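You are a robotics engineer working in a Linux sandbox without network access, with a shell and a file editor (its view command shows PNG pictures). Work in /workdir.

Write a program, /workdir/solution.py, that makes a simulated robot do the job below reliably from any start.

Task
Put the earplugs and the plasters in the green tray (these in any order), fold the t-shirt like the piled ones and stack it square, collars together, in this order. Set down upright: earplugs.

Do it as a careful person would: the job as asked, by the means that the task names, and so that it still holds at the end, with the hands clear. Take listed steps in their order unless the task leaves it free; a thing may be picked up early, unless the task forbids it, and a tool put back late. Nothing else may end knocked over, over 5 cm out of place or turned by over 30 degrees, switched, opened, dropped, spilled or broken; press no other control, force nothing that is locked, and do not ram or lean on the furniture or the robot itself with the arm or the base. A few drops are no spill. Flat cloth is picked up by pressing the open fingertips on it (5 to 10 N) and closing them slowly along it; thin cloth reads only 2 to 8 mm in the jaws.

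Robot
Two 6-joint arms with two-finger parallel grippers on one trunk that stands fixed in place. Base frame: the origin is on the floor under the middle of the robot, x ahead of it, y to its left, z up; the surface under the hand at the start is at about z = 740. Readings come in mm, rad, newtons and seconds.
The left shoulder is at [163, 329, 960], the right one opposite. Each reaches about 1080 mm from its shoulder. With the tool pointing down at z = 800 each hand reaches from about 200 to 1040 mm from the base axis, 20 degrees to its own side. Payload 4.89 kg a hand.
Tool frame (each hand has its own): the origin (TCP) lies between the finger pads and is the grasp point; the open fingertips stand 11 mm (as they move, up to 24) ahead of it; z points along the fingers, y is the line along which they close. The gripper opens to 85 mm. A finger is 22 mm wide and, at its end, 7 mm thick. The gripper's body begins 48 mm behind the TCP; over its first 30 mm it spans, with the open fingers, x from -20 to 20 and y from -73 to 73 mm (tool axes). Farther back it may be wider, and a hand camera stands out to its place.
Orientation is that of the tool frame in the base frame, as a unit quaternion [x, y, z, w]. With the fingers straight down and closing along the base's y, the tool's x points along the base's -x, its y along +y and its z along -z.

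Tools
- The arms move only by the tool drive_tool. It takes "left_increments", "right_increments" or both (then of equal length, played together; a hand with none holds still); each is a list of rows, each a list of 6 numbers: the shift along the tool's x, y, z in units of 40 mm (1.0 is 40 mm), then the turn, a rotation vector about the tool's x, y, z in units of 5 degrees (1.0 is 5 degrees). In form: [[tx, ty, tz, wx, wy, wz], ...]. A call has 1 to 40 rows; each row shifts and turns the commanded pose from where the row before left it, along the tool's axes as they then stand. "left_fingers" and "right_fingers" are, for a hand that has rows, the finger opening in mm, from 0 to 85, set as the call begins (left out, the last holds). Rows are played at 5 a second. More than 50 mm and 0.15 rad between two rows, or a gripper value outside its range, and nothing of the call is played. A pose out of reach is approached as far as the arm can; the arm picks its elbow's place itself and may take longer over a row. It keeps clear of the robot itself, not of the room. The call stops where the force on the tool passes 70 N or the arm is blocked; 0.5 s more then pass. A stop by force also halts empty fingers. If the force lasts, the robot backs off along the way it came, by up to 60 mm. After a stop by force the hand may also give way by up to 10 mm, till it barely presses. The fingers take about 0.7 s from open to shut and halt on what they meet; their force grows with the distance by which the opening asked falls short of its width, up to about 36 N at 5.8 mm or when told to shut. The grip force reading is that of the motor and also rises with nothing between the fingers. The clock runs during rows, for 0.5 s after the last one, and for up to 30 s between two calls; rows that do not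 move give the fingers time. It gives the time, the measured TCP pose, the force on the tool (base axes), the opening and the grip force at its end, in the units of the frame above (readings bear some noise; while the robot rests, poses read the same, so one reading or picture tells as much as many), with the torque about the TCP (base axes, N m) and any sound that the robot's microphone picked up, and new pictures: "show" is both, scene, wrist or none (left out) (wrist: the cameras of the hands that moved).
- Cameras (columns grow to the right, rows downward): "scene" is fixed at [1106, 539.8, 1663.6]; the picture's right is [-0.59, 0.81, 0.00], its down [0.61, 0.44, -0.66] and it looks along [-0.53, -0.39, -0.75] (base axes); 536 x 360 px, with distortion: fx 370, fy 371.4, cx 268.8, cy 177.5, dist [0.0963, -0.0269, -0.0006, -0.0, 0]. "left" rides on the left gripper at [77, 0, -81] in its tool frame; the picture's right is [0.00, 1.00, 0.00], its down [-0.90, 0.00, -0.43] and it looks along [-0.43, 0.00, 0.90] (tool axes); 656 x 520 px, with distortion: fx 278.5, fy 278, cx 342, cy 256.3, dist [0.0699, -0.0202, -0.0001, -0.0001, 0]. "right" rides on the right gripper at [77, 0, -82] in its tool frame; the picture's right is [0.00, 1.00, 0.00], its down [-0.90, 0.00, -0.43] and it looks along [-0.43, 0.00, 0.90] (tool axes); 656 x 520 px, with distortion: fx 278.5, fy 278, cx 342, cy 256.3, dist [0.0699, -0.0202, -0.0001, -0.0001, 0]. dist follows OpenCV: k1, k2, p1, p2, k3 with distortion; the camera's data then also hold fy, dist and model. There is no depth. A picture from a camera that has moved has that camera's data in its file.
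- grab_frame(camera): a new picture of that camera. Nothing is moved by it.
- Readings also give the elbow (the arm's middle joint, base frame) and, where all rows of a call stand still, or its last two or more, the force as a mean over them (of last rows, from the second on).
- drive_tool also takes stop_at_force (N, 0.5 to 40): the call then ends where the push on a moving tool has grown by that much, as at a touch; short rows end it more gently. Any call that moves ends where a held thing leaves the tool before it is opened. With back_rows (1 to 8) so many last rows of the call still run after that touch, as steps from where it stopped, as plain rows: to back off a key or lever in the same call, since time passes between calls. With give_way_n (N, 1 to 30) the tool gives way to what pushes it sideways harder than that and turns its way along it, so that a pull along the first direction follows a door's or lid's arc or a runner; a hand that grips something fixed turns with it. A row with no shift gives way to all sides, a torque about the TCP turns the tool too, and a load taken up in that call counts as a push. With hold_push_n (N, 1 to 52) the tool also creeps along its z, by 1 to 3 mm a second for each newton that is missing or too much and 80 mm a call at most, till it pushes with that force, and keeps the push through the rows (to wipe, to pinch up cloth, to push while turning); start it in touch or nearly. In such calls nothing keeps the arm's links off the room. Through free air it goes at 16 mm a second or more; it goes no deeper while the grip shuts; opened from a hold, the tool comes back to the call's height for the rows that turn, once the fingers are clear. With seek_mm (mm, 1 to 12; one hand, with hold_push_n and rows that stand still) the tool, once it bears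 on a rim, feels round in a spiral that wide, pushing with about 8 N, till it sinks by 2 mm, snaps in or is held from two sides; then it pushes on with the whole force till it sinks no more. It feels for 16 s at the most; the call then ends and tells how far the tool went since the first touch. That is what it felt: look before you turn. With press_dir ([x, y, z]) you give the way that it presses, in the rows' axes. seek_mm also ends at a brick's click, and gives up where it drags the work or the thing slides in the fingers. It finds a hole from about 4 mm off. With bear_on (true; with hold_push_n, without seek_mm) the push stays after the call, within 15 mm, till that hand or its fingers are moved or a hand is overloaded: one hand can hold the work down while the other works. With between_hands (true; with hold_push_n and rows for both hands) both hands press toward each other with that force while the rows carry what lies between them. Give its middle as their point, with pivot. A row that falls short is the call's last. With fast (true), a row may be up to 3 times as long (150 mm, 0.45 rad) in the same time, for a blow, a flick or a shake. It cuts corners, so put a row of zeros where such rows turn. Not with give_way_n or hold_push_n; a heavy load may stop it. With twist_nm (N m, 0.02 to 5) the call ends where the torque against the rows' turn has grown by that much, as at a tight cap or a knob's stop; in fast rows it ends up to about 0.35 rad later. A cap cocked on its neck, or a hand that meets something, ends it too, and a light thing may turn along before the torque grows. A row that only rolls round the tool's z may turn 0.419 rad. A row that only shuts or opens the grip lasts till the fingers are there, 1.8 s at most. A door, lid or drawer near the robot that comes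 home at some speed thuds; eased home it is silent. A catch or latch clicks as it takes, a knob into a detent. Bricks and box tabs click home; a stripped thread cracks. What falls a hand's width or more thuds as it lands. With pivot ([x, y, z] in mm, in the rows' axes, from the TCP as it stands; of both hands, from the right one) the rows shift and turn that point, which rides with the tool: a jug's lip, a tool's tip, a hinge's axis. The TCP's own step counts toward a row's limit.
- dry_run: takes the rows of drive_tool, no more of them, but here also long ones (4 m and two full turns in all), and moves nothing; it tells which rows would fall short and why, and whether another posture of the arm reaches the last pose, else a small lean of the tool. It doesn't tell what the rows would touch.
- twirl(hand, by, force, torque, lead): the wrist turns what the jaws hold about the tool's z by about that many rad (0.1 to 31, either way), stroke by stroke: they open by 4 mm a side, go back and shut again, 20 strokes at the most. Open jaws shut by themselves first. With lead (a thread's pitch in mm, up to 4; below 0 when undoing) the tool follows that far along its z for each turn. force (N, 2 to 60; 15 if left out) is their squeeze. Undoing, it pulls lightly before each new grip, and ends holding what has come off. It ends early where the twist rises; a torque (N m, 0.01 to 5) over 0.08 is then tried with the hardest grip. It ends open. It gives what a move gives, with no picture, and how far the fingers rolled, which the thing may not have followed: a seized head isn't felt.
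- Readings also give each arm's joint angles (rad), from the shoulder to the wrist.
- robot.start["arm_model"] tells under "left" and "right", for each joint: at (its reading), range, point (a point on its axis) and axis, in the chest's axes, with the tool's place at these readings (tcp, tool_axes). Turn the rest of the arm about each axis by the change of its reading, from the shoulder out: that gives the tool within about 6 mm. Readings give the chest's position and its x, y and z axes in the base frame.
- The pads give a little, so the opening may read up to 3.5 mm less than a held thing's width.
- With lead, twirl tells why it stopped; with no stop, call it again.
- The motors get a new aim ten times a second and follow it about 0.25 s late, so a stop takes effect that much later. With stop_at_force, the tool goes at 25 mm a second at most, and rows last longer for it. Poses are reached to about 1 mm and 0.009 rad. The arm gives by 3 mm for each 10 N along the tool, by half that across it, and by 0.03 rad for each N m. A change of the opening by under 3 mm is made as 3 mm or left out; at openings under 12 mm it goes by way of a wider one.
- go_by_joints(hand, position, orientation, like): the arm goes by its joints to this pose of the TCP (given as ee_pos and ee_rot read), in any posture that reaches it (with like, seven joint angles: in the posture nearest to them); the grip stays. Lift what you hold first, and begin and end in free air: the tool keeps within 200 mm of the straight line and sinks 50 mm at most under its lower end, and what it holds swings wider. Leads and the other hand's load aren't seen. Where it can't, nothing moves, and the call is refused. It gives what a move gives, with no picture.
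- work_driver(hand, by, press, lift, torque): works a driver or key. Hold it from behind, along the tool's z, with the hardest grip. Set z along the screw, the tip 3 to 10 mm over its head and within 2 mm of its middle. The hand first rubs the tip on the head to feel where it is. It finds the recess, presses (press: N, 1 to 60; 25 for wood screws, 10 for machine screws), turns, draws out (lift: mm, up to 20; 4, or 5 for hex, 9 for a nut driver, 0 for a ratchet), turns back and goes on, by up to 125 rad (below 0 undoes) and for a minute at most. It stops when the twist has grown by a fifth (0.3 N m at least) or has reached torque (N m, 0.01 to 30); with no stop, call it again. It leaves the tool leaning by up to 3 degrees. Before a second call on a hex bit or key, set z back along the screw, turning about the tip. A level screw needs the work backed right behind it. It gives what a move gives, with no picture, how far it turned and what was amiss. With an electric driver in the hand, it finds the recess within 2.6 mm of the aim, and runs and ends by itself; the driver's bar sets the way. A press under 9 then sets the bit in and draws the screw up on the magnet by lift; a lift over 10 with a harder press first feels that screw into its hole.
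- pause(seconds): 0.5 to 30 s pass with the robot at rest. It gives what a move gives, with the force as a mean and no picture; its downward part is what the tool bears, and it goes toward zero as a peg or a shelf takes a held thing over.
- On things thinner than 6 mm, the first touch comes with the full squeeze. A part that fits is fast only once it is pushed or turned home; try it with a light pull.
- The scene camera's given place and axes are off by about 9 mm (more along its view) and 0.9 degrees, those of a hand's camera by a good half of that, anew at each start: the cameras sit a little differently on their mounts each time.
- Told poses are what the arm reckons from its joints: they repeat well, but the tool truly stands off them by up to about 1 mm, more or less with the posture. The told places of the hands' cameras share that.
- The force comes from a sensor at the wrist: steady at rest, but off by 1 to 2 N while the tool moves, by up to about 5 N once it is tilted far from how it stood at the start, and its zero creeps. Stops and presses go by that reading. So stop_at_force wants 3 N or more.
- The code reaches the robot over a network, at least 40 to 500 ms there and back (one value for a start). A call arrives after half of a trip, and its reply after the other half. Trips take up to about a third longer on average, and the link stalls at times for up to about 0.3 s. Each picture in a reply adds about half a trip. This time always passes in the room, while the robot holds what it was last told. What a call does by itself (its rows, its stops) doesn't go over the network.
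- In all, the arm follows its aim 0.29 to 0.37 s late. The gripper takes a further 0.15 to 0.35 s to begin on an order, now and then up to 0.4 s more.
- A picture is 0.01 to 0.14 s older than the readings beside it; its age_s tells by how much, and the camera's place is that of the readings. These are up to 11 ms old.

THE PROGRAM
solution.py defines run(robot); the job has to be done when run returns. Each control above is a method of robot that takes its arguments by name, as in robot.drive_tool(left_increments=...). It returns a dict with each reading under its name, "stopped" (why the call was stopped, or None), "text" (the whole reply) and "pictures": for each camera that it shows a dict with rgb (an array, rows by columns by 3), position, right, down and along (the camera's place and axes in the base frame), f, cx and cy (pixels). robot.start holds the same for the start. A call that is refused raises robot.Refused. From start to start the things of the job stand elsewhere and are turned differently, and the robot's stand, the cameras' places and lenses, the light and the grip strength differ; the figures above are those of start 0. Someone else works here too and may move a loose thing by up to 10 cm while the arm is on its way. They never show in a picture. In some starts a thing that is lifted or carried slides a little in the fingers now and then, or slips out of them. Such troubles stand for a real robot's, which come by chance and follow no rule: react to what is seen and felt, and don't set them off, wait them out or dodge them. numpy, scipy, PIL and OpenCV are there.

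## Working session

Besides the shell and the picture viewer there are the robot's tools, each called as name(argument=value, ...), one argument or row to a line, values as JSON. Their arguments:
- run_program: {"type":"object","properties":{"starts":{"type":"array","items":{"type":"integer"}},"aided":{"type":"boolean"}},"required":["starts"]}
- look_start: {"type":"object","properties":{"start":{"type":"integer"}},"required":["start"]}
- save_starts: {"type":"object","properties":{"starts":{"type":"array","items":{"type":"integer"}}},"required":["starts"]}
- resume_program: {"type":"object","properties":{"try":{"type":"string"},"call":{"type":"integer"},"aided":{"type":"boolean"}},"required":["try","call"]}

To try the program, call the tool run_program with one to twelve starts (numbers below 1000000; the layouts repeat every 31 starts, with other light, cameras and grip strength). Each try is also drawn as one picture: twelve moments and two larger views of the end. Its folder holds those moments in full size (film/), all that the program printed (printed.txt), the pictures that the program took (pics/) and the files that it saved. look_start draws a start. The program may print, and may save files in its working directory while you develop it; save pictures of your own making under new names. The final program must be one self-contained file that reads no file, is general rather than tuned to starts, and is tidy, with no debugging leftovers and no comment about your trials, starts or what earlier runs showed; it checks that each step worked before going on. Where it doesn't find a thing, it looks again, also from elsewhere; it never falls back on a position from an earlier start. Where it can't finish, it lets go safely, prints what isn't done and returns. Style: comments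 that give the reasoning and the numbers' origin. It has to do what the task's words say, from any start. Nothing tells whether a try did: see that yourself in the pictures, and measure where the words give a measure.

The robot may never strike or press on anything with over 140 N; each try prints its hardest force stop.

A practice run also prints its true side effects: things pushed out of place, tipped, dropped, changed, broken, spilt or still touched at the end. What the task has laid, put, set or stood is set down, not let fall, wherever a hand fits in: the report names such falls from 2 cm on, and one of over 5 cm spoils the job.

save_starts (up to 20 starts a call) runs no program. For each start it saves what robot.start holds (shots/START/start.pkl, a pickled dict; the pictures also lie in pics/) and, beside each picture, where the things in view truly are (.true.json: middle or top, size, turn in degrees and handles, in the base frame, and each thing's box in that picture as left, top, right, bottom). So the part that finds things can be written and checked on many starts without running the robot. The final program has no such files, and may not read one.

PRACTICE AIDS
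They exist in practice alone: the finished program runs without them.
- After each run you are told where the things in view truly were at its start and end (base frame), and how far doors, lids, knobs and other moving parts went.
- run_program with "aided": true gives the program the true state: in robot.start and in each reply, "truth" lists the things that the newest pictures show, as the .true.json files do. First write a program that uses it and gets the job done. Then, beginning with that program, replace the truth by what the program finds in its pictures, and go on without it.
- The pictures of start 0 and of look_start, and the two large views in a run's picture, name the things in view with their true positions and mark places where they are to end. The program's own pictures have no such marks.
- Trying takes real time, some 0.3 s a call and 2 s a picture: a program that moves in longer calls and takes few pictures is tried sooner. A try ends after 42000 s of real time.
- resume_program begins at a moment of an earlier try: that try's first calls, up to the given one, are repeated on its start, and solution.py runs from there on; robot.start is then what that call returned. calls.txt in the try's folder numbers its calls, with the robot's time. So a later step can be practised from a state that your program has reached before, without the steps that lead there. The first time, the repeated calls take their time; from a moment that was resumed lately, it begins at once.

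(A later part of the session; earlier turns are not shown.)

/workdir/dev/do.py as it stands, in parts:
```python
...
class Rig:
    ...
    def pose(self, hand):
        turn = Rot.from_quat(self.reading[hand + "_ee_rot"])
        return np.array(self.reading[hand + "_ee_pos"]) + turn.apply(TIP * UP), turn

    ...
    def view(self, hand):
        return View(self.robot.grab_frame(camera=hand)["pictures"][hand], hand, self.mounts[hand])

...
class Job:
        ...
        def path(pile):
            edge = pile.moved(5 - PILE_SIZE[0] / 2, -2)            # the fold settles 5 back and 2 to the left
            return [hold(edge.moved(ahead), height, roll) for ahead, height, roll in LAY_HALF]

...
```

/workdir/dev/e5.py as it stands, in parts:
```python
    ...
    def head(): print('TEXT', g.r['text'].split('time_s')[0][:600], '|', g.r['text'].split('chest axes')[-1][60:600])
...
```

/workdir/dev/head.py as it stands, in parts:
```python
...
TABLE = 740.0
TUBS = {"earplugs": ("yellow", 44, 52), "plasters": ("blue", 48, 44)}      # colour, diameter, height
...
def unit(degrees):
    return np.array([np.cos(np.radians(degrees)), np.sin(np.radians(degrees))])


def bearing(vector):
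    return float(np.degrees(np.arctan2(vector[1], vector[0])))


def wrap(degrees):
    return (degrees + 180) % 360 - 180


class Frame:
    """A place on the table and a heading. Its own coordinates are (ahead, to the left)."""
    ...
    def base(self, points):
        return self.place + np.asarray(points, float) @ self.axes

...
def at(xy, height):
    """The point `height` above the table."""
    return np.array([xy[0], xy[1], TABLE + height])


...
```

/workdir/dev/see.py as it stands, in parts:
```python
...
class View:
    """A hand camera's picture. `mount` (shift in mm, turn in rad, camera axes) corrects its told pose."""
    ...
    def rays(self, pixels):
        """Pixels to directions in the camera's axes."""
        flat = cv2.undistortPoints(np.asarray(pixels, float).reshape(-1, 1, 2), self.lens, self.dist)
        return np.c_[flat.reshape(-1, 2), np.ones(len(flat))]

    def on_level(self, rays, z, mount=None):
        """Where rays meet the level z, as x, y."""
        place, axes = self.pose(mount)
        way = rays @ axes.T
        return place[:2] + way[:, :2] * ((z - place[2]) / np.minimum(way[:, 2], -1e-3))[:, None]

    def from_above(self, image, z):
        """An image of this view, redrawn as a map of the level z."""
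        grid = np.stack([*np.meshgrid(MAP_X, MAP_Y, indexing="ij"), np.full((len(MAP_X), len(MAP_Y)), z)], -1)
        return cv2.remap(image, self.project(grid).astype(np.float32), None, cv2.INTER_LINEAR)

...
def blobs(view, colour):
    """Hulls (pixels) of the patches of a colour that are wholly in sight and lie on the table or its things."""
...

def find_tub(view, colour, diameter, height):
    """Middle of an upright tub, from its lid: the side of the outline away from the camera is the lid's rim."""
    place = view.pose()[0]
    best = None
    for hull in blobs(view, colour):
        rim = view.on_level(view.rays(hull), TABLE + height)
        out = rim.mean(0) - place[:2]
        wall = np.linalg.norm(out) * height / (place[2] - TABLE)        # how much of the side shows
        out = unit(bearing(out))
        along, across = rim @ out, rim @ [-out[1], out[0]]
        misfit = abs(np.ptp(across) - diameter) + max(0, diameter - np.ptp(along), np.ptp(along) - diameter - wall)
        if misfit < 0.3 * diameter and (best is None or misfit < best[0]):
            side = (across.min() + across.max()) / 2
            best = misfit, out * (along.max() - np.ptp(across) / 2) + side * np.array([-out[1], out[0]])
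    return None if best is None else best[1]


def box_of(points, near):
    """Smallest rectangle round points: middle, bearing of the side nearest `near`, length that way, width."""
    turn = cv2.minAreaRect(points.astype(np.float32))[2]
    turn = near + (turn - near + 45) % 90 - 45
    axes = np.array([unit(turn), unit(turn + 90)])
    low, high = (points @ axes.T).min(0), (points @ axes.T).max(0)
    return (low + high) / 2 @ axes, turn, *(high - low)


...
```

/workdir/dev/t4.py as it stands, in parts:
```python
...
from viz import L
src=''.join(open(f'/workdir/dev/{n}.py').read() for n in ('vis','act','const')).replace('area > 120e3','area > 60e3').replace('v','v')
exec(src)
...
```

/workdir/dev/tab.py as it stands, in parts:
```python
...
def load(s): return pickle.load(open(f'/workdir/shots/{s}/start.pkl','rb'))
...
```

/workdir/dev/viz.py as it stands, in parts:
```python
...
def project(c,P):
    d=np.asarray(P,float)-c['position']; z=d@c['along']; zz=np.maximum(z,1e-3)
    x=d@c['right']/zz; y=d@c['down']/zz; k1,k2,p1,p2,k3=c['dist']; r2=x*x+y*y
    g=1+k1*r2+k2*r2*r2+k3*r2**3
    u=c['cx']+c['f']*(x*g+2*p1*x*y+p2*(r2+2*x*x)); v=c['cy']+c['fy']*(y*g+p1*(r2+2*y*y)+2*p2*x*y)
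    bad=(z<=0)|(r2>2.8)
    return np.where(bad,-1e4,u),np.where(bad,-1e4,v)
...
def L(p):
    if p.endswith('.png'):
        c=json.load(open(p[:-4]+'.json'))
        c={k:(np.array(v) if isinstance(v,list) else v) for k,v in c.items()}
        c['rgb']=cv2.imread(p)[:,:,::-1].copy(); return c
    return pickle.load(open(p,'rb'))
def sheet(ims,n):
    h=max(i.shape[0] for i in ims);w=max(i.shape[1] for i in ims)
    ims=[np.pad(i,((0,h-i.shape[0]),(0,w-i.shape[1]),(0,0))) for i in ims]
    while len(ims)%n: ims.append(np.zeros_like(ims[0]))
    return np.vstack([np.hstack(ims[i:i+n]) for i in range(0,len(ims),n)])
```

View /workdir/v/a.png

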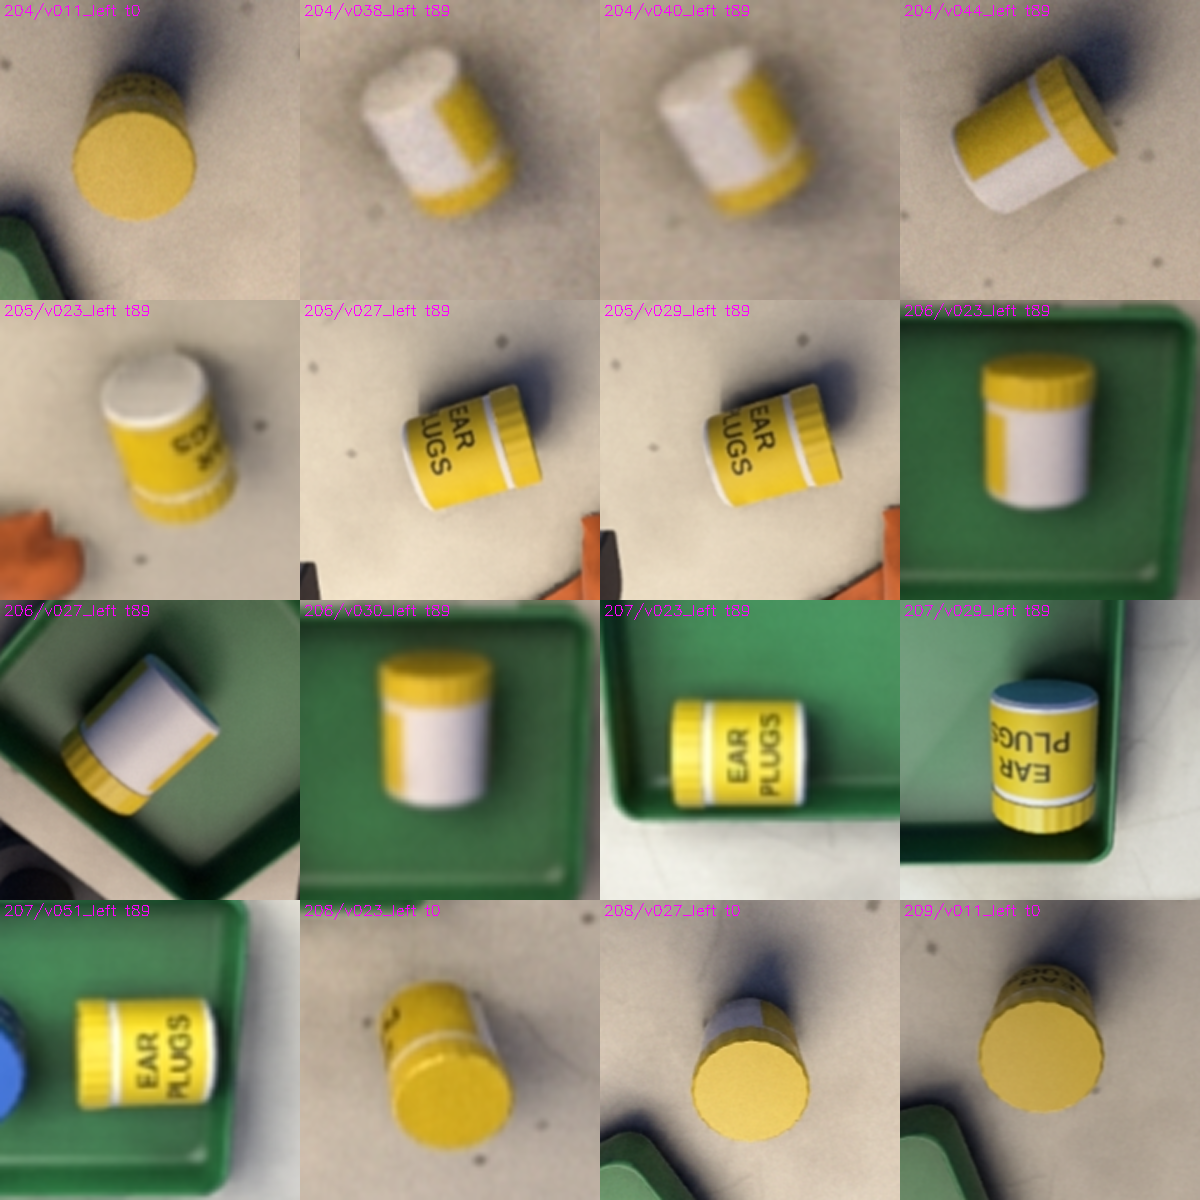

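```bash
cd /workdir; python3 - <<'EOF'
import pickle,glob,numpy as np
s=pickle.load(open(sorted(glob.glob('shots/*/start.pkl'))[0],'rb'))
for h in ('left','right'):
    m=s['arm_model'][h]
    for j in (m['joints'] if 'joints' in m else m): print(h,j)
EOF
cat dev/kin.py; head -30 dev/fake2.py; python3 - <<'EOF'
import sys; sys.path.insert(0,'/workdir/dev')
import os; os.chdir('/workdir')
from viz import *
ims=[]
for d in ('209','210','211','212','213','214'):
  for f in sorted(glob.glob(f'runs/030_start{d}/v0[345]*.pkl')):
    c=L(f); t=[t for t in c['truth'] if 'plast' in t['name']]
    if not t: continue
    dist=np.linalg.norm(c['position']-t[0]['centre'])
    if dist>260 or dist<150: continue
    u,v=project(c,np.array(t[0]['centre'])); r=int(278*62/dist)
    im=cv2.getRectSubPix(c['rgb'][:,:,::-1].copy(),(2*r,2*r),(float(u),float(v))); im=cv2.resize(im,(220,220),interpolation=cv2.INTER_CUBIC)
    cv2.putText(im,f[-18:-4]+f" t{t[0]['tilt']}",(3,15),0,.5,(255,0,255),1); ims.append(im); break
cv2.imwrite('v/a.png',sheet(ims,6))
EOF
```

```text
left at
left range
left point
left axis
left slides
left tcp
left tool_axes
right at
right range
right point
right axis
right slides
right tcp
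right tool_axes
exec(open('dev/base.py').read())
import pickle
print(stretch_of('right',np.array([607,291,878.]),down(90)), stretch_of('right',np.array([560.7, 303.0, 880.6]),down(90)), stretch_of('right',np.array([909,-4,856.]),down(-7.7,18,-7.7)),stretch_of('left',np.array([986.4,30.6,897.9]),down(8,28,8)))
for s in (0,5):
  m=pickle.load(open(f'shots/{s}/start.pkl','rb'))['arm_model']
  for h in m:
    a=m[h];P=np.array(a['point']);A=np.array(a['axis']);t=np.array(a['tcp'])
    lat=A[1]
    def inpl(v): return v-lat*(v@lat)
    print(h,'upper',np.linalg.norm(inpl(P[3]-P[1])),'fore',np.linalg.norm(inpl(P[4]-P[3])),'sh off',np.linalg.norm(inpl(P[1]-P[0])),'lat',(t-P[0])@lat,'w2',np.linalg.norm(inpl(P[6]-P[4])[:2]),'w3',P[5][2]-t[2], 'wrist dist',np.linalg.norm(inpl(P[4]-P[1])), stretch_of(h,t+[0,0,960],Rot.from_matrix(np.array(a['tool_axes']).T)), a['at'])
import numpy as np
exec(open('dev/vis.py').read()+open('dev/act.py').read()+open('dev/const.py').read())
np.set_printoptions(precision=0,suppress=True,linewidth=200)
def note(*a):
    if a[0]=='work': print(*a)
DRY=True
class R:
    def look_for(s,*a): return s.r
for cx in (707,757,807):
  for cy in (-129,-29,71):
    j=Job.__new__(Job); j.rig=R(); tray=np.array([cx-209,cy+339.])
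    j.tray=(tray,90); lane=j.choose_lane()
    st=Frame(lane.base([357,-149]),82.5); t=np.linspace(0,1,200)[:,None]
    P=np.array([[0,136],[0,-136],[-690,-136],[-690,136]]); o=np.vstack([P[i]*(1-t)+P[(i+1)%4]*t for i in range(4)])
    j.rig.r=(st,o,(st.place,0)); j.pile=(Frame((cx-40,cy-550),0),o); j.strip_near=np.zeros(2); j.near_limit=cx-245-NEAR_OVER
    print(cx,cy,st.place,st.base([-370,-127]),end=' '); j.fold_and_stack()
# whole tail with a fake rig
DRY=False
class FR(Rig):
    goal=Frame((0,0),0)
    def __init__(s): s.p={h:PARKED[h] for h in SIDE}; s.robot=s; s.reading={'stopped':None}
    def pose(s,h): return s.p[h]
    def grab_frame(s,**k): pass
    def move(s,*st,**k):
        for x in st:
            for h,(t,r) in x.items():
                ROLLS.clear(); ok=in_reach(h,t,r); s.p[h]=(t,r)
                print(h[0],t,'lean',round(np.degrees(np.arccos(min(1,-r.apply([0,0,1])[2])))),ROLLS if ok else 'OUT',end=' | ')
            print()
    def rise(s,*a,**k): pass
```

View /workdir/v/a.png

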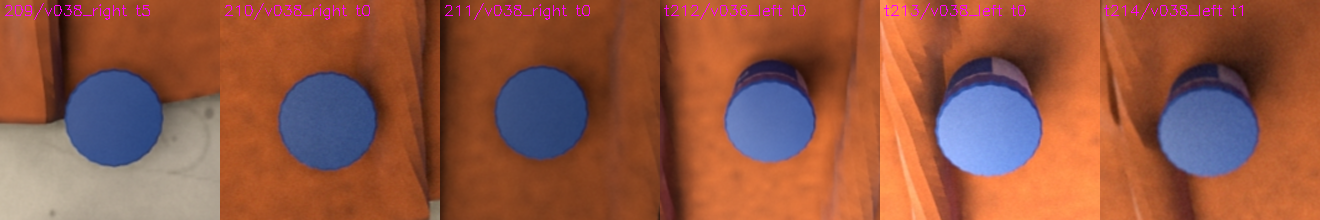

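```bash
cd /workdir; python3 - <<'EOF'
import pickle,glob,numpy as np
np.set_printoptions(precision=2,suppress=True,linewidth=200)
s=pickle.load(open('shots/0/start.pkl','rb'))
for h in ('left','right'):
    m=s['arm_model'][h]
    print(h,np.array(m['at']),np.degrees(np.array(m['range'])).round().tolist())
EOF
cat > dev/t9.py <<'EOF'
import sys,glob,re,os,time; sys.path.insert(0,'dev')
from viz import L
exec(open('dev/head.py').read()+open('dev/see.py').read())
from multiprocessing import Pool
def f(p):
    c=L(p); out=[]
    if not c.get('truth') or not np.any(c['mount']): return out
    v=View(c,c['hand'],c['mount'])
    for name,(col,d,h) in TUBS.items():
        t=[t for t in c['truth'] if t['name']==name]
        if not t: continue
        m=find_tub(v,col,d,h)
        if m is None or np.linalg.norm(m-t[0]['centre'][:2])>30 or t[0]['centre'][2]>775: continue
        P=np.array([at(m+r*d*unit(a),h) for r in (.1,.2,.3,.38) for a in range(0,360,15)])
        px=v.project(P).round().astype(int).clip(0,[655,519])
        out.append((name,t[0].get('tilt',0),v.colours[col][px[:,1],px[:,0]].mean(),np.linalg.norm(c['position']-t[0]['centre']),p))
    return out
with Pool(8) as P: R=sum(P.map(f,sorted(glob.glob('runs/02[5689]*/v*.pkl')+glob.glob('runs/030*/v0[0-5]*.pkl'))),[])
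import pickle; pickle.dump(R,open('/tmp/R.pkl','wb'))
for name in TUBS:
    up=sorted((r[2],round(r[3]),r[4][5:]) for r in R if r[0]==name and r[1]<20); dn=sorted(((round(r[2],2),round(r[3])) for r in R if r[0]==name and r[1]>=20),reverse=True)
    print(name,len(up),up[:8],len(dn),dn[:30])
EOF
nproc; time python3 dev/t9.py
```

```text
left [-0.85 -0.27  0.    2.16  1.89  1.57 -0.85] [[-170.0, 170.0], [-95.0, 112.0], [0.0, 0.0], [2.0, 164.0], [-66.0, 273.0], [-170.0, 170.0], [-175.0, 175.0]]
right [-0.16  0.19  0.    1.72  1.91  1.57 -0.16] [[-170.0, 170.0], [-95.0, 112.0], [0.0, 0.0], [2.0, 164.0], [-66.0, 273.0], [-170.0, 170.0], [-175.0, 175.0]]
2
earplugs 335 [(np.float64(0.125), 657, '029_start197/v016_right.pkl'), (np.float64(0.3541666666666667), 698, '029_start202/v016_right.pkl'), (np.float64(0.78125), 202, '030_start213/v011_left.pkl'), (np.float64(0.8020833333333334), 677, '026_start181/v016_right.pkl'), (np.float64(0.8645833333333334), 671, '026_start175/v016_right.pkl'), (np.float64(0.8645833333333334), 678, '030_start212/v016_right.pkl'), (np.float64(0.8958333333333334), 201, '025_start165/v011_left.pkl'), (np.float64(0.8958333333333334), 682, '028_start187/v016_right.pkl')] 25 [(np.float64(0.92), 466), (np.float64(0.91), 468), (np.float64(0.9), 464), (np.float64(0.89), 363), (np.float64(0.89), 199), (np.float64(0.88), 374), (np.float64(0.88), 205), (np.float64(0.88), 198), (np.float64(0.86), 206), (np.float64(0.86), 199), (np.float64(0.86), 199), (np.float64(0.84), 199), (np.float64(0.5), 451), (np.float64(0.5), 450), (np.float64(0.49), 449), (np.float64(0.32), 551), (np.float64(0.19), 356), (np.float64(0.17), 448), (np.float64(0.17), 447), (np.float64(0.17), 356), (np.float64(0.16), 449), (np.float64(0.16), 448), (np.float64(0.16), 447), (np.float64(0.15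), 356), (np.float64(0.14), 449)]
plasters 308 [(np.float64(1.0), 192, '030_start212/v036_left.pkl'), (np.float64(1.0), 193, '028_start185/v022_right.pkl'), (np.float64(1.0), 193, '030_start210/v038_right.pkl'), (np.float64(1.0), 193, '030_start211/v038_right.pkl'), (np.float64(1.0), 193, '030_start213/v038_left.pkl'), (np.float64(1.0), 194, '030_start209/v038_right.pkl'), (np.float64(1.0), 194, '030_start214/v038_left.pkl'), (np.float64(1.0), 195, '025_start158/v022_right.pkl')] 0 []
real	0m12.631s
user	0m19.200s
sys	0m4.382s
```

```bash
cd /workdir; python3 - <<'EOF'
import re
s=open('dev/t9.py').read()
s=s.replace("out.append((name,t[0].get('tilt',0),v.colours[col][px[:,1],px[:,0]].mean(),","q=cv2.GaussianBlur(v.rgb,(0,0),.7)[px[:,1],px[:,0]].astype(float); med=np.median(q,0); sc=-np.sqrt(((q-med)**2).sum(1).mean())/np.linalg.norm(med)\n        out.append((name,t[0].get('tilt',0),round(float(sc),3),")
s=s.replace("(.1,.2,.3,.38)","(.08,.16,.24,.32)").replace("round(r[2],2)","r[2]").replace("up[:8]","up[:14]")
open('dev/t9.py','w').write(s)
EOF
python3 dev/t9.py
```

```text
earplugs 335 [(-0.622, 698, '029_start202/v016_right.pkl'), (-0.342, 657, '029_start197/v016_right.pkl'), (-0.222, 677, '026_start181/v016_right.pkl'), (-0.216, 671, '026_start175/v016_right.pkl'), (-0.209, 678, '030_start212/v016_right.pkl'), (-0.189, 671, '030_start206/v016_right.pkl'), (-0.184, 682, '028_start187/v016_right.pkl'), (-0.162, 731, '025_start160/v016_right.pkl'), (-0.158, 700, '025_start163/v016_right.pkl'), (-0.147, 742, '026_start180/v016_right.pkl'), (-0.146, 699, '029_start194/v016_right.pkl'), (-0.14, 678, '028_start193/v016_right.pkl'), (-0.129, 728, '028_start191/v016_right.pkl'), (-0.127, 679, '029_start58/v016_right.pkl')] 25 [(-0.117, 449), (-0.117, 448), (-0.118, 449), (-0.121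, 447), (-0.124, 448), (-0.125, 447), (-0.143, 466), (-0.143, 356), (-0.144, 356), (-0.146, 468), (-0.152, 356), (-0.153, 464), (-0.188, 363), (-0.189, 374), (-0.199, 551), (-0.214, 198), (-0.217, 199), (-0.259, 205), (-0.261, 449), (-0.266, 206), (-0.272, 451), (-0.275, 450), (-0.278, 199), (-0.283, 199), (-0.283, 199)]
plasters 308 [(-0.146, 764, '030_start214/v051_right.pkl'), (-0.06, 841, '030_start211/v043_left.pkl'), (-0.058, 193, '030_start213/v038_left.pkl'), (-0.055, 194, '030_start214/v038_left.pkl'), (-0.053, 192, '030_start212/v036_left.pkl'), (-0.048, 196, '026_start172/v022_right.pkl'), (-0.047, 198, '030_start215/v038_left.pkl'), (-0.043, 196, '025_start166/v022_right.pkl'), (-0.043, 196, '030_start208/v038_right.pkl'), (-0.042, 196, '028_start183/v022_right.pkl'), (-0.042, 196, '029_start203/v022_right.pkl'), (-0.042, 196, '030_start214/v022_right.pkl'), (-0.041, 194, '030_start209/v038_right.pkl'), (-0.041, 196, '028_start182/v022_right.pkl')] 0 []
```

```bash
cd /workdir; python3 - <<'EOF'
import pickle
R=pickle.load(open('/tmp/R.pkl','rb'))
for lo,hi in ((0,260),(260,400),(400,520),(520,640)):
    up=sorted((r[2],r[4][5:]) for r in R if r[1]<20 and lo<r[3]<=hi); dn=sorted((r[2] for r in R if r[1]>=20 and lo<r[3]<=hi),reverse=True)
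    print(lo,hi,len(up),up[:5],dn[:5])
EOF
grep -n "earplugs\|plasters" runs/028_start18[2-5]/log.txt | cut -c1-150 | head
```

```text
0 260 127 [(-0.058, '030_start213/v038_left.pkl'), (-0.055, '030_start214/v038_left.pkl'), (-0.053, '030_start212/v036_left.pkl'), (-0.048, '026_start172/v022_right.pkl'), (-0.047, '030_start215/v038_left.pkl')] [-0.214, -0.217, -0.259, -0.266, -0.278]
260 400 184 [(-0.02, '028_start188/v033_left.pkl'), (-0.02, '028_start188/v101_left.pkl'), (-0.019, '026_start176/v087_left.pkl'), (-0.018, '028_start184/v033_left.pkl'), (-0.018, '028_start184/v079_left.pkl')] [-0.143, -0.144, -0.152, -0.188, -0.189]
400 520 23 [(-0.02, '030_start204/v042_right.pkl'), (-0.019, '030_start208/v025_right.pkl'), (-0.017, '030_start204/v022_right.pkl'), (-0.014, '030_start210/v036_right.pkl'), (-0.014, '030_start214/v036_left.pkl')] [-0.117, -0.117, -0.118, -0.121, -0.124]
520 640 110 [(-0.015, '025_start168/v048_left.pkl'), (-0.015, '026_start177/v049_left.pkl'), (-0.015, '026_start179/v049_left.pkl'), (-0.015, '028_start184/v049_left.pkl'), (-0.014, '025_start160/v048_left.pkl')] [-0.199]
runs/028_start182/log.txt:38:>> tray [600. 311.] 90.2 {'earplugs': array([601.2, 344.6]), 'plasters': array([599.3, 277.7])}
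runs/028_start182/log.txt:109:>> tray [599.  311.2] 89.9 {'earplugs': array([601.4, 344.9]), 'plasters': array([599.4, 277.6])}
runs/028_start183/log.txt:38:>> tray [548.3 410.1] 90.2 {'earplugs': array([549.4, 445.3]), 'plasters': array([548.2, 373.7])}
runs/028_start183/log.txt:99:>> tray [549.2 410.4] 90.0 {'earplugs': array([549.4, 445.3]), 'plasters': array([548.2, 374. ])}
runs/028_start184/log.txt:38:>> tray [599.3 259.2] 89.8 {'earplugs': array([599.6, 293.6]), 'plasters': array([599.2, 222.7])}
runs/028_start184/log.txt:92:>> tray [599.6 259.3] 89.8 {'earplugs': array([599.7, 293.7]), 'plasters': array([598.8, 222.9])}
runs/028_start185/log.txt:38:>> tray [549.6 361.1] 89.9 {'earplugs': array([552.1, 392. ]), 'plasters': array([549.5, 326.4])}
runs/028_start185/log.txt:100:>> tray [549.  361.1] 89.8 {'earplugs': array([551.9, 392. ]), 'plasters': array([549.3, 326.7])}
```

```bash
cd /workdir; cp dev/see.py dev/see_030.py; cp dev/do.py dev/do_030.py; python3 - <<'EOF'
s=open('dev/see.py').read()
a=s.index('def find_tub('); b=s.index('def box_of(')
new='''class Tub:
    """A tub's middle and, if it lies on its side, the bearing to which its lid points."""

    def __init__(self, place, lid=None):
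        self.place, self.lid = place, lid


def upright_tub(view, hull, diameter, height):
    """An upright tub with that outline, if the size fits. The side away from the camera is the lid's rim."""
    place = view.pose()[0]
    rim = view.on_level(view.rays(hull), TABLE + height)
    out = Frame(place[:2], bearing(rim.mean(0) - place[:2]))
    local = out.local(rim)
    length, width = np.ptp(local, axis=0)
    wall = local[:, 0].mean() * height / (place[2] - TABLE)            # how much of the side shows
    if abs(width - diameter) + max(0, diameter - length, length - diameter - wall) < 0.3 * diameter:
        return Tub(out.base(local.max(0) - width / 2))
    return None


def shows_lid(view, tub, diameter, height):
    """Whether a tub's top is plain, as a lid is. A side's lettering and white band vary by over a tenth."""
    spots = [at(tub.place + part * diameter * unit(way), height)
             for part in (0.08, 0.16, 0.24, 0.32) for way in range(0, 360, 15)]
    colours = view.sample(cv2.GaussianBlur(view.rgb, (0, 0), 0.7), [spots])[0]
    return np.linalg.norm(colours.std(0)) < 0.08 * np.linalg.norm(colours.mean(0))


def fallen_tub(view, hull, colour, diameter, height):
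    """A tub on its side at that outline, if a pose fits: the lid's side (11 wide) is in colour, the band under it
    is white, the body is white or labelled, and there is no colour beyond the tub."""
    near = view.on_level(view.rays(hull), TABLE + 0.7 * diameter).mean(0)
    paint = view.on_level(view.rays(np.argwhere(view.colours[colour])[::7, ::-1]), TABLE + 0.7 * diameter)
    paint = paint[np.linalg.norm(paint - near, axis=1) < 1.3 * height]
    places = near + np.mgrid[-28:29:2, -28:29:2].reshape(2, -1).T
    _, strength, value = view.hsv
    white = np.clip(value * (1 - strength), 0, 1.3)                    # 1 on the table, more on the tub's white
    arc = diameter / 2 * np.array([unit(way) for way in range(30, 151, 20)])

    def fits(lid):
        axes = Frame((0, 0), lid)

        def mean(image, *depths):          # over the upper side, so far from the lid's end
            spots = [at(axes.base([height / 2 - depth, left]), diameter / 2 + up) for depth in depths for left, up in arc]
            return view.sample(image, np.c_[places, 0 * places[:, :1]][:, None] + spots).mean(1)

        within = np.abs(axes.local(paint - places[:, None])) < np.array([height, diameter]) / 2 + 3
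        return (mean(view.colours[colour], 2, 5, 8) + mean(white, 13) / 2 + within.all(2).mean(1)
                + mean(np.maximum(white, 1.3 * view.colours[colour]), 22, 32, height - 6) / 2)

    scores = np.array([fits(lid) for lid in range(0, 360, 8)])
    turn, index = np.unravel_index(scores.argmax(), scores.shape)
    view.score = scores.max(), np.roll(scores, 6 - turn, 0)[13:].max()
    return Tub(places[index], wrap(8.0 * turn)) if scores.max() > 0 else None


def find_tub(view, colour, diameter, height):
    for hull in blobs(view, colour):
        tub = upright_tub(view, hull, diameter, height)
        if not (tub and shows_lid(view, tub, diameter, height)):
            tub = fallen_tub(view, hull, colour, diameter, height) or tub
        if tub:
            return tub
    return None


'''
s=s[:a]+new+s[b:]
s=s.replace('''    def from_above(self, image, z):
        """An image of this view, redrawn as a map of the level z."""
''','''    def sample(self, image, points):
        """An image of this view, read at rows of base points."""
        return cv2.remap(image.astype(np.float32), self.project(points).astype(np.float32), None, cv2.INTER_LINEAR)

    def from_above(self, image, z):
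        """An image of this view, redrawn as a map of the level z."""
''')
open('dev/see.py','w').write(s)
EOF
cat > dev/t10.py <<'EOF'
import sys,glob,re,os,time; sys.path.insert(0,'dev')
from viz import L
exec(open('dev/head.py').read()+open('dev/see.py').read())
np.set_printoptions(precision=2,suppress=True,linewidth=200)
from multiprocessing import Pool
def f(p):
    c=L(p); out=[]
    if not c.get('truth') or not np.any(c['mount']): return out
    v=View(c,c['hand'],c['mount'])
    for name,(col,d,h) in TUBS.items():
        t=[t for t in c['truth'] if t['name']==name]
        v.score=None; t0=time.process_time(); m=find_tub(v,col,d,h); t0=time.process_time()-t0
        if v.score or (t and t[0].get('tilt',0)>20):
            out.append((t[0].get('tilt',0) if t else -1,p[5:],name[:3],t and round(np.linalg.norm(c['position']-t[0]['centre'])),m and t and (m.place-t[0]['centre'][:2]).round().tolist(),m and m.lid,t and t[0]['yaw'],v.score and np.round(v.score,2).tolist(),round(t0,1)))
    return out
with Pool(2) as P: R=sum(P.map(f,sorted(sum((glob.glob(a) for a in sys.argv[1:]),[]))),[])
for r in sorted(R): print(*r)
EOF
time python3 dev/t10.py 'runs/030_start20[4-7]/v0[0-6]*.pkl'
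```

```text
0 030_start204/v011_left.pkl pla 856 [154.0, 712.0] -144.0 -90.0 [2.23, 2.01] 0.2
0 030_start204/v048_left.pkl pla 951 [52.0, 893.0] -168.0 -90.0 [2.17, 2.11] 0.2
0 030_start204/v056_left.pkl pla 965 [-97.0, 760.0] -88.0 -90.0 [1.99, 1.82] 0.1
0 030_start204/v064_left.pkl pla 950 [49.0, 896.0] -160.0 -90.0 [2.16, 2.1] 0.2
0 030_start204/v068_left.pkl pla 951 [46.0, 898.0] -152.0 -90.0 [2.15, 2.1] 0.2
0 030_start205/v011_left.pkl pla 822 [1.0, 628.0] -152.0 -81.0 [1.99, 1.9] 0.1
0 030_start205/v027_left.pkl pla 838 [-118.0, 782.0] -96.0 -81.0 [2.0, 1.72] 0.3
0 030_start205/v029_left.pkl pla 853 [-122.0, 785.0] -96.0 -81.0 [1.92, 1.62] 0.3
0 030_start205/v042_left.pkl pla 839 [47.0, 791.0] -160.0 -81.0 [2.08, 1.99] 0.2
0 030_start205/v045_left.pkl pla 852 [-128.0, 785.0] -88.0 -81.0 [1.85, 1.64] 0.3
0 030_start205/v058_left.pkl pla 838 [-120.0, 782.0] -96.0 -81.0 [2.04, 1.75] 0.3
0 030_start205/v061_left.pkl pla 852 [-157.0, 785.0] -88.0 -81.0 [1.9, 1.61] 0.3
0 030_start206/v011_left.pkl pla 778 [114.0, 691.0] 104.0 -100.0 [2.11, 2.09] 0.1
0 030_start206/v016_right.pkl ear 671 [-1.0, -8.0] -136.0 -95.0 [2.48, 2.48] 0.2
0 030_start206/v027_left.pkl pla 772 [-88.0, 693.0] 88.0 -100.0 [1.78, 1.57] 0.2
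0 030_start206/v032_left.pkl pla 770 [-87.0, 693.0] 88.0 -100.0 [1.87, 1.72] 0.2
0 030_start206/v037_left.pkl pla 771 [-86.0, 694.0] 88.0 -100.0 [1.86, 1.68] 0.2
0 030_start206/v045_left.pkl pla 773 [-88.0, 695.0] 88.0 -100.0 [1.84, 1.57] 0.2
0 030_start206/v049_left.pkl pla 771 [-88.0, 694.0] 88.0 -100.0 [1.83, 1.66] 0.2
0 030_start206/v053_left.pkl pla 772 [-88.0, 694.0] 88.0 -100.0 [2.02, 1.77] 0.2
0 030_start206/v061_left.pkl pla 774 [-88.0, 694.0] 88.0 -100.0 [1.83, 1.56] 0.2
0 030_start206/v066_left.pkl pla 773 [-88.0, 693.0] 88.0 -100.0 [1.92, 1.7] 0.2
0 030_start207/v027_left.pkl pla 709 [3.0, 583.0] -160.0 -94.0 [2.15, 2.08] 0.2
0 030_start207/v029_left.pkl pla 737 [-136.0, 640.0] 80.0 -94.0 [1.91, 1.8] 0.2
89 030_start204/v036_left.pkl ear 474 None None 123.0 None 0.0
89 030_start204/v038_left.pkl ear 505 None None 123.0 None 0.0
89 030_start204/v040_left.pkl ear 551 [-1.0, 1.0] 32.0 123.0 [2.66, 2.63] 0.1
89 030_start204/v042_right.pkl ear 960 None None 123.0 None 0.0
89 030_start204/v044_left.pkl ear 206 [-2.0, 2.0] 32.0 123.0 [3.01, 2.68] 0.6
89 030_start204/v046_left.pkl ear 451 [-2.0, 1.0] 32.0 123.0 [2.96, 2.68] 0.2
89 030_start204/v048_left.pkl ear 208 [-2.0, 2.0] 32.0 123.0 [2.99, 2.66] 0.6
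89 030_start204/v051_left.pkl ear 450 [-2.0, 3.0] 32.0 123.0 [2.87, 2.72] 0.2
89 030_start204/v053_left.pkl ear 208 [-2.0, 1.0] 32.0 123.0 [3.01, 2.66] 0.6
89 030_start204/v056_left.pkl ear 449 [-3.0, 2.0] 32.0 123.0 [2.89, 2.67] 0.2
89 030_start204/v058_left.pkl ear 473 None None 123.0 None 0.0
89 030_start204/v060_left.pkl ear 448 [-3.0, 1.0] 32.0 123.0 [2.95, 2.64] 0.2
89 030_start204/v062_right.pkl ear 959 None None 123.0 None 0.0
89 030_start204/v064_left.pkl ear 209 [-1.0, 1.0] 32.0 123.0 [2.99, 2.66] 0.6
89 030_start204/v066_left.pkl ear 449 [-3.0, 1.0] 32.0 123.0 [2.92, 2.63] 0.2
89 030_start204/v068_left.pkl ear 209 [-3.0, 3.0] 32.0 123.0 [2.98, 2.64] 0.6
89 030_start205/v023_left.pkl ear 464 [5.0, 9.0] -72.0 -74.0 [2.63, 2.62] 0.2
89 030_start205/v025_right.pkl ear 871 None None -74.0 None 0.0
89 030_start205/v027_left.pkl ear 199 [-0.0, 1.0] 16.0 -74.0 [3.1, 2.78] 0.7
89 030_start205/v029_left.pkl ear 205 [-1.0, 4.0] 16.0 -74.0 [3.06, 2.72] 0.6
89 030_start205/v038_left.pkl ear 466 [4.0, 10.0] -72.0 -74.0 [2.65, 2.63] 0.2
89 030_start205/v040_right.pkl ear 871 None None -74.0 None 0.0
89 030_start205/v042_left.pkl ear 199 [1.0, 2.0] 16.0 -74.0 [3.05, 2.73] 0.8
89 030_start205/v045_left.pkl ear 206 [0.0, 3.0] 16.0 -74.0 [3.08, 2.74] 0.6
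89 030_start205/v054_left.pkl ear 468 [5.0, 10.0] -72.0 -74.0 [2.62, 2.62] 0.2
89 030_start205/v056_right.pkl ear 872 None None -74.0 None 0.0
89 030_start205/v058_left.pkl ear 199 [-0.0, 2.0] 16.0 -74.0 [3.08, 2.72] 0.7
89 030_start205/v061_left.pkl ear 206 [-1.0, 3.0] 16.0 -74.0 [3.09, 2.74] 0.6
89 030_start206/v023_left.pkl ear 356 [-0.0, -1.0] 176.0 -90.0 [2.76, 2.61] 0.2
89 030_start206/v025_right.pkl ear 816 None None -90.0 None 0.0
89 030_start206/v027_left.pkl ear 197 [-1.0, -0.0] -176.0 -90.0 [2.71, 2.4] 0.3
89 030_start206/v030_left.pkl ear 449 [-1.0, -1.0] 176.0 -90.0 [2.76, 2.56] 0.2
89 030_start206/v032_left.pkl ear 198 [-1.0, -2.0] 176.0 -90.0 [2.69, 2.38] 0.3
89 030_start206/v035_left.pkl ear 448 [0.0, -2.0] 176.0 -90.0 [2.74, 2.6] 0.2
89 030_start206/v037_left.pkl ear 199 [-1.0, -2.0] 176.0 -90.0 [2.71, 2.39] 0.3
89 030_start206/v039_left.pkl ear 448 [0.0, 0.0] -176.0 -90.0 [2.73, 2.59] 0.2
89 030_start206/v041_left.pkl ear 356 [0.0, -2.0] 176.0 -90.0 [2.75, 2.55] 0.2
89 030_start206/v043_right.pkl ear 817 None None -90.0 None 0.0
89 030_start206/v045_left.pkl ear 199 [-1.0, -1.0] 176.0 -90.0 [2.74, 2.41] 0.3
89 030_start206/v047_left.pkl ear 449 [1.0, -1.0] 176.0 -90.0 [2.72, 2.57] 0.2
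89 030_start206/v049_left.pkl ear 200 [-2.0, -1.0] 176.0 -90.0 [2.7, 2.39] 0.3
89 030_start206/v051_left.pkl ear 447 [-0.0, -1.0] 176.0 -90.0 [2.75, 2.64] 0.2
89 030_start206/v053_left.pkl ear 200 [-1.0, -1.0] 176.0 -90.0 [2.69, 2.38] 0.3
89 030_start206/v055_left.pkl ear 447 [0.0, -1.0] 176.0 -90.0 [2.72, 2.64] 0.2
89 030_start206/v057_left.pkl ear 356 [0.0, -2.0] 176.0 -90.0 [2.75, 2.52] 0.2
89 030_start206/v059_right.pkl ear 817 None None -90.0 None 0.0
89 030_start206/v061_left.pkl ear 199 [-1.0, 1.0] -176.0 -90.0 [2.65, 2.39] 0.3
89 030_start206/v064_left.pkl ear 448 [-0.0, -0.0] 176.0 -90.0 [2.75, 2.59] 0.2
89 030_start206/v066_left.pkl ear 199 [-2.0, 0.0] -176.0 -90.0 [2.68, 2.37] 0.3
89 030_start206/v068_left.pkl ear 448 [1.0, -2.0] 176.0 -90.0 [2.73, 2.54] 0.2
89 030_start207/v023_left.pkl ear 374 [-2.0, 0.0] -96.0 179.0 [3.04, 2.77] 0.3
89 030_start207/v025_right.pkl ear 757 None None 179.0 None 0.0
89 030_start207/v027_left.pkl ear 198 [1.0, -1.0] -88.0 179.0 [2.97, 2.77] 0.9
89 030_start207/v029_left.pkl ear 199 [2.0, -2.0] -88.0 179.0 [2.94, 2.72] 0.9
89 030_start207/v040_right.pkl ear 726 None None -179.0 None 0.0
89 030_start207/v045_left.pkl ear 576 [-2.0, -0.0] -88.0 -179.0 [2.89, 2.69] 0.2
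89 030_start207/v051_left.pkl ear 363 [-1.0, 2.0] -88.0 -179.0 [3.05, 2.72] 0.3
90 030_start207/v034_right.pkl ear 632 None None 179.0 None 0.0
real	0m13.117s
user	0m22.602s
sys	0m1.003s
```

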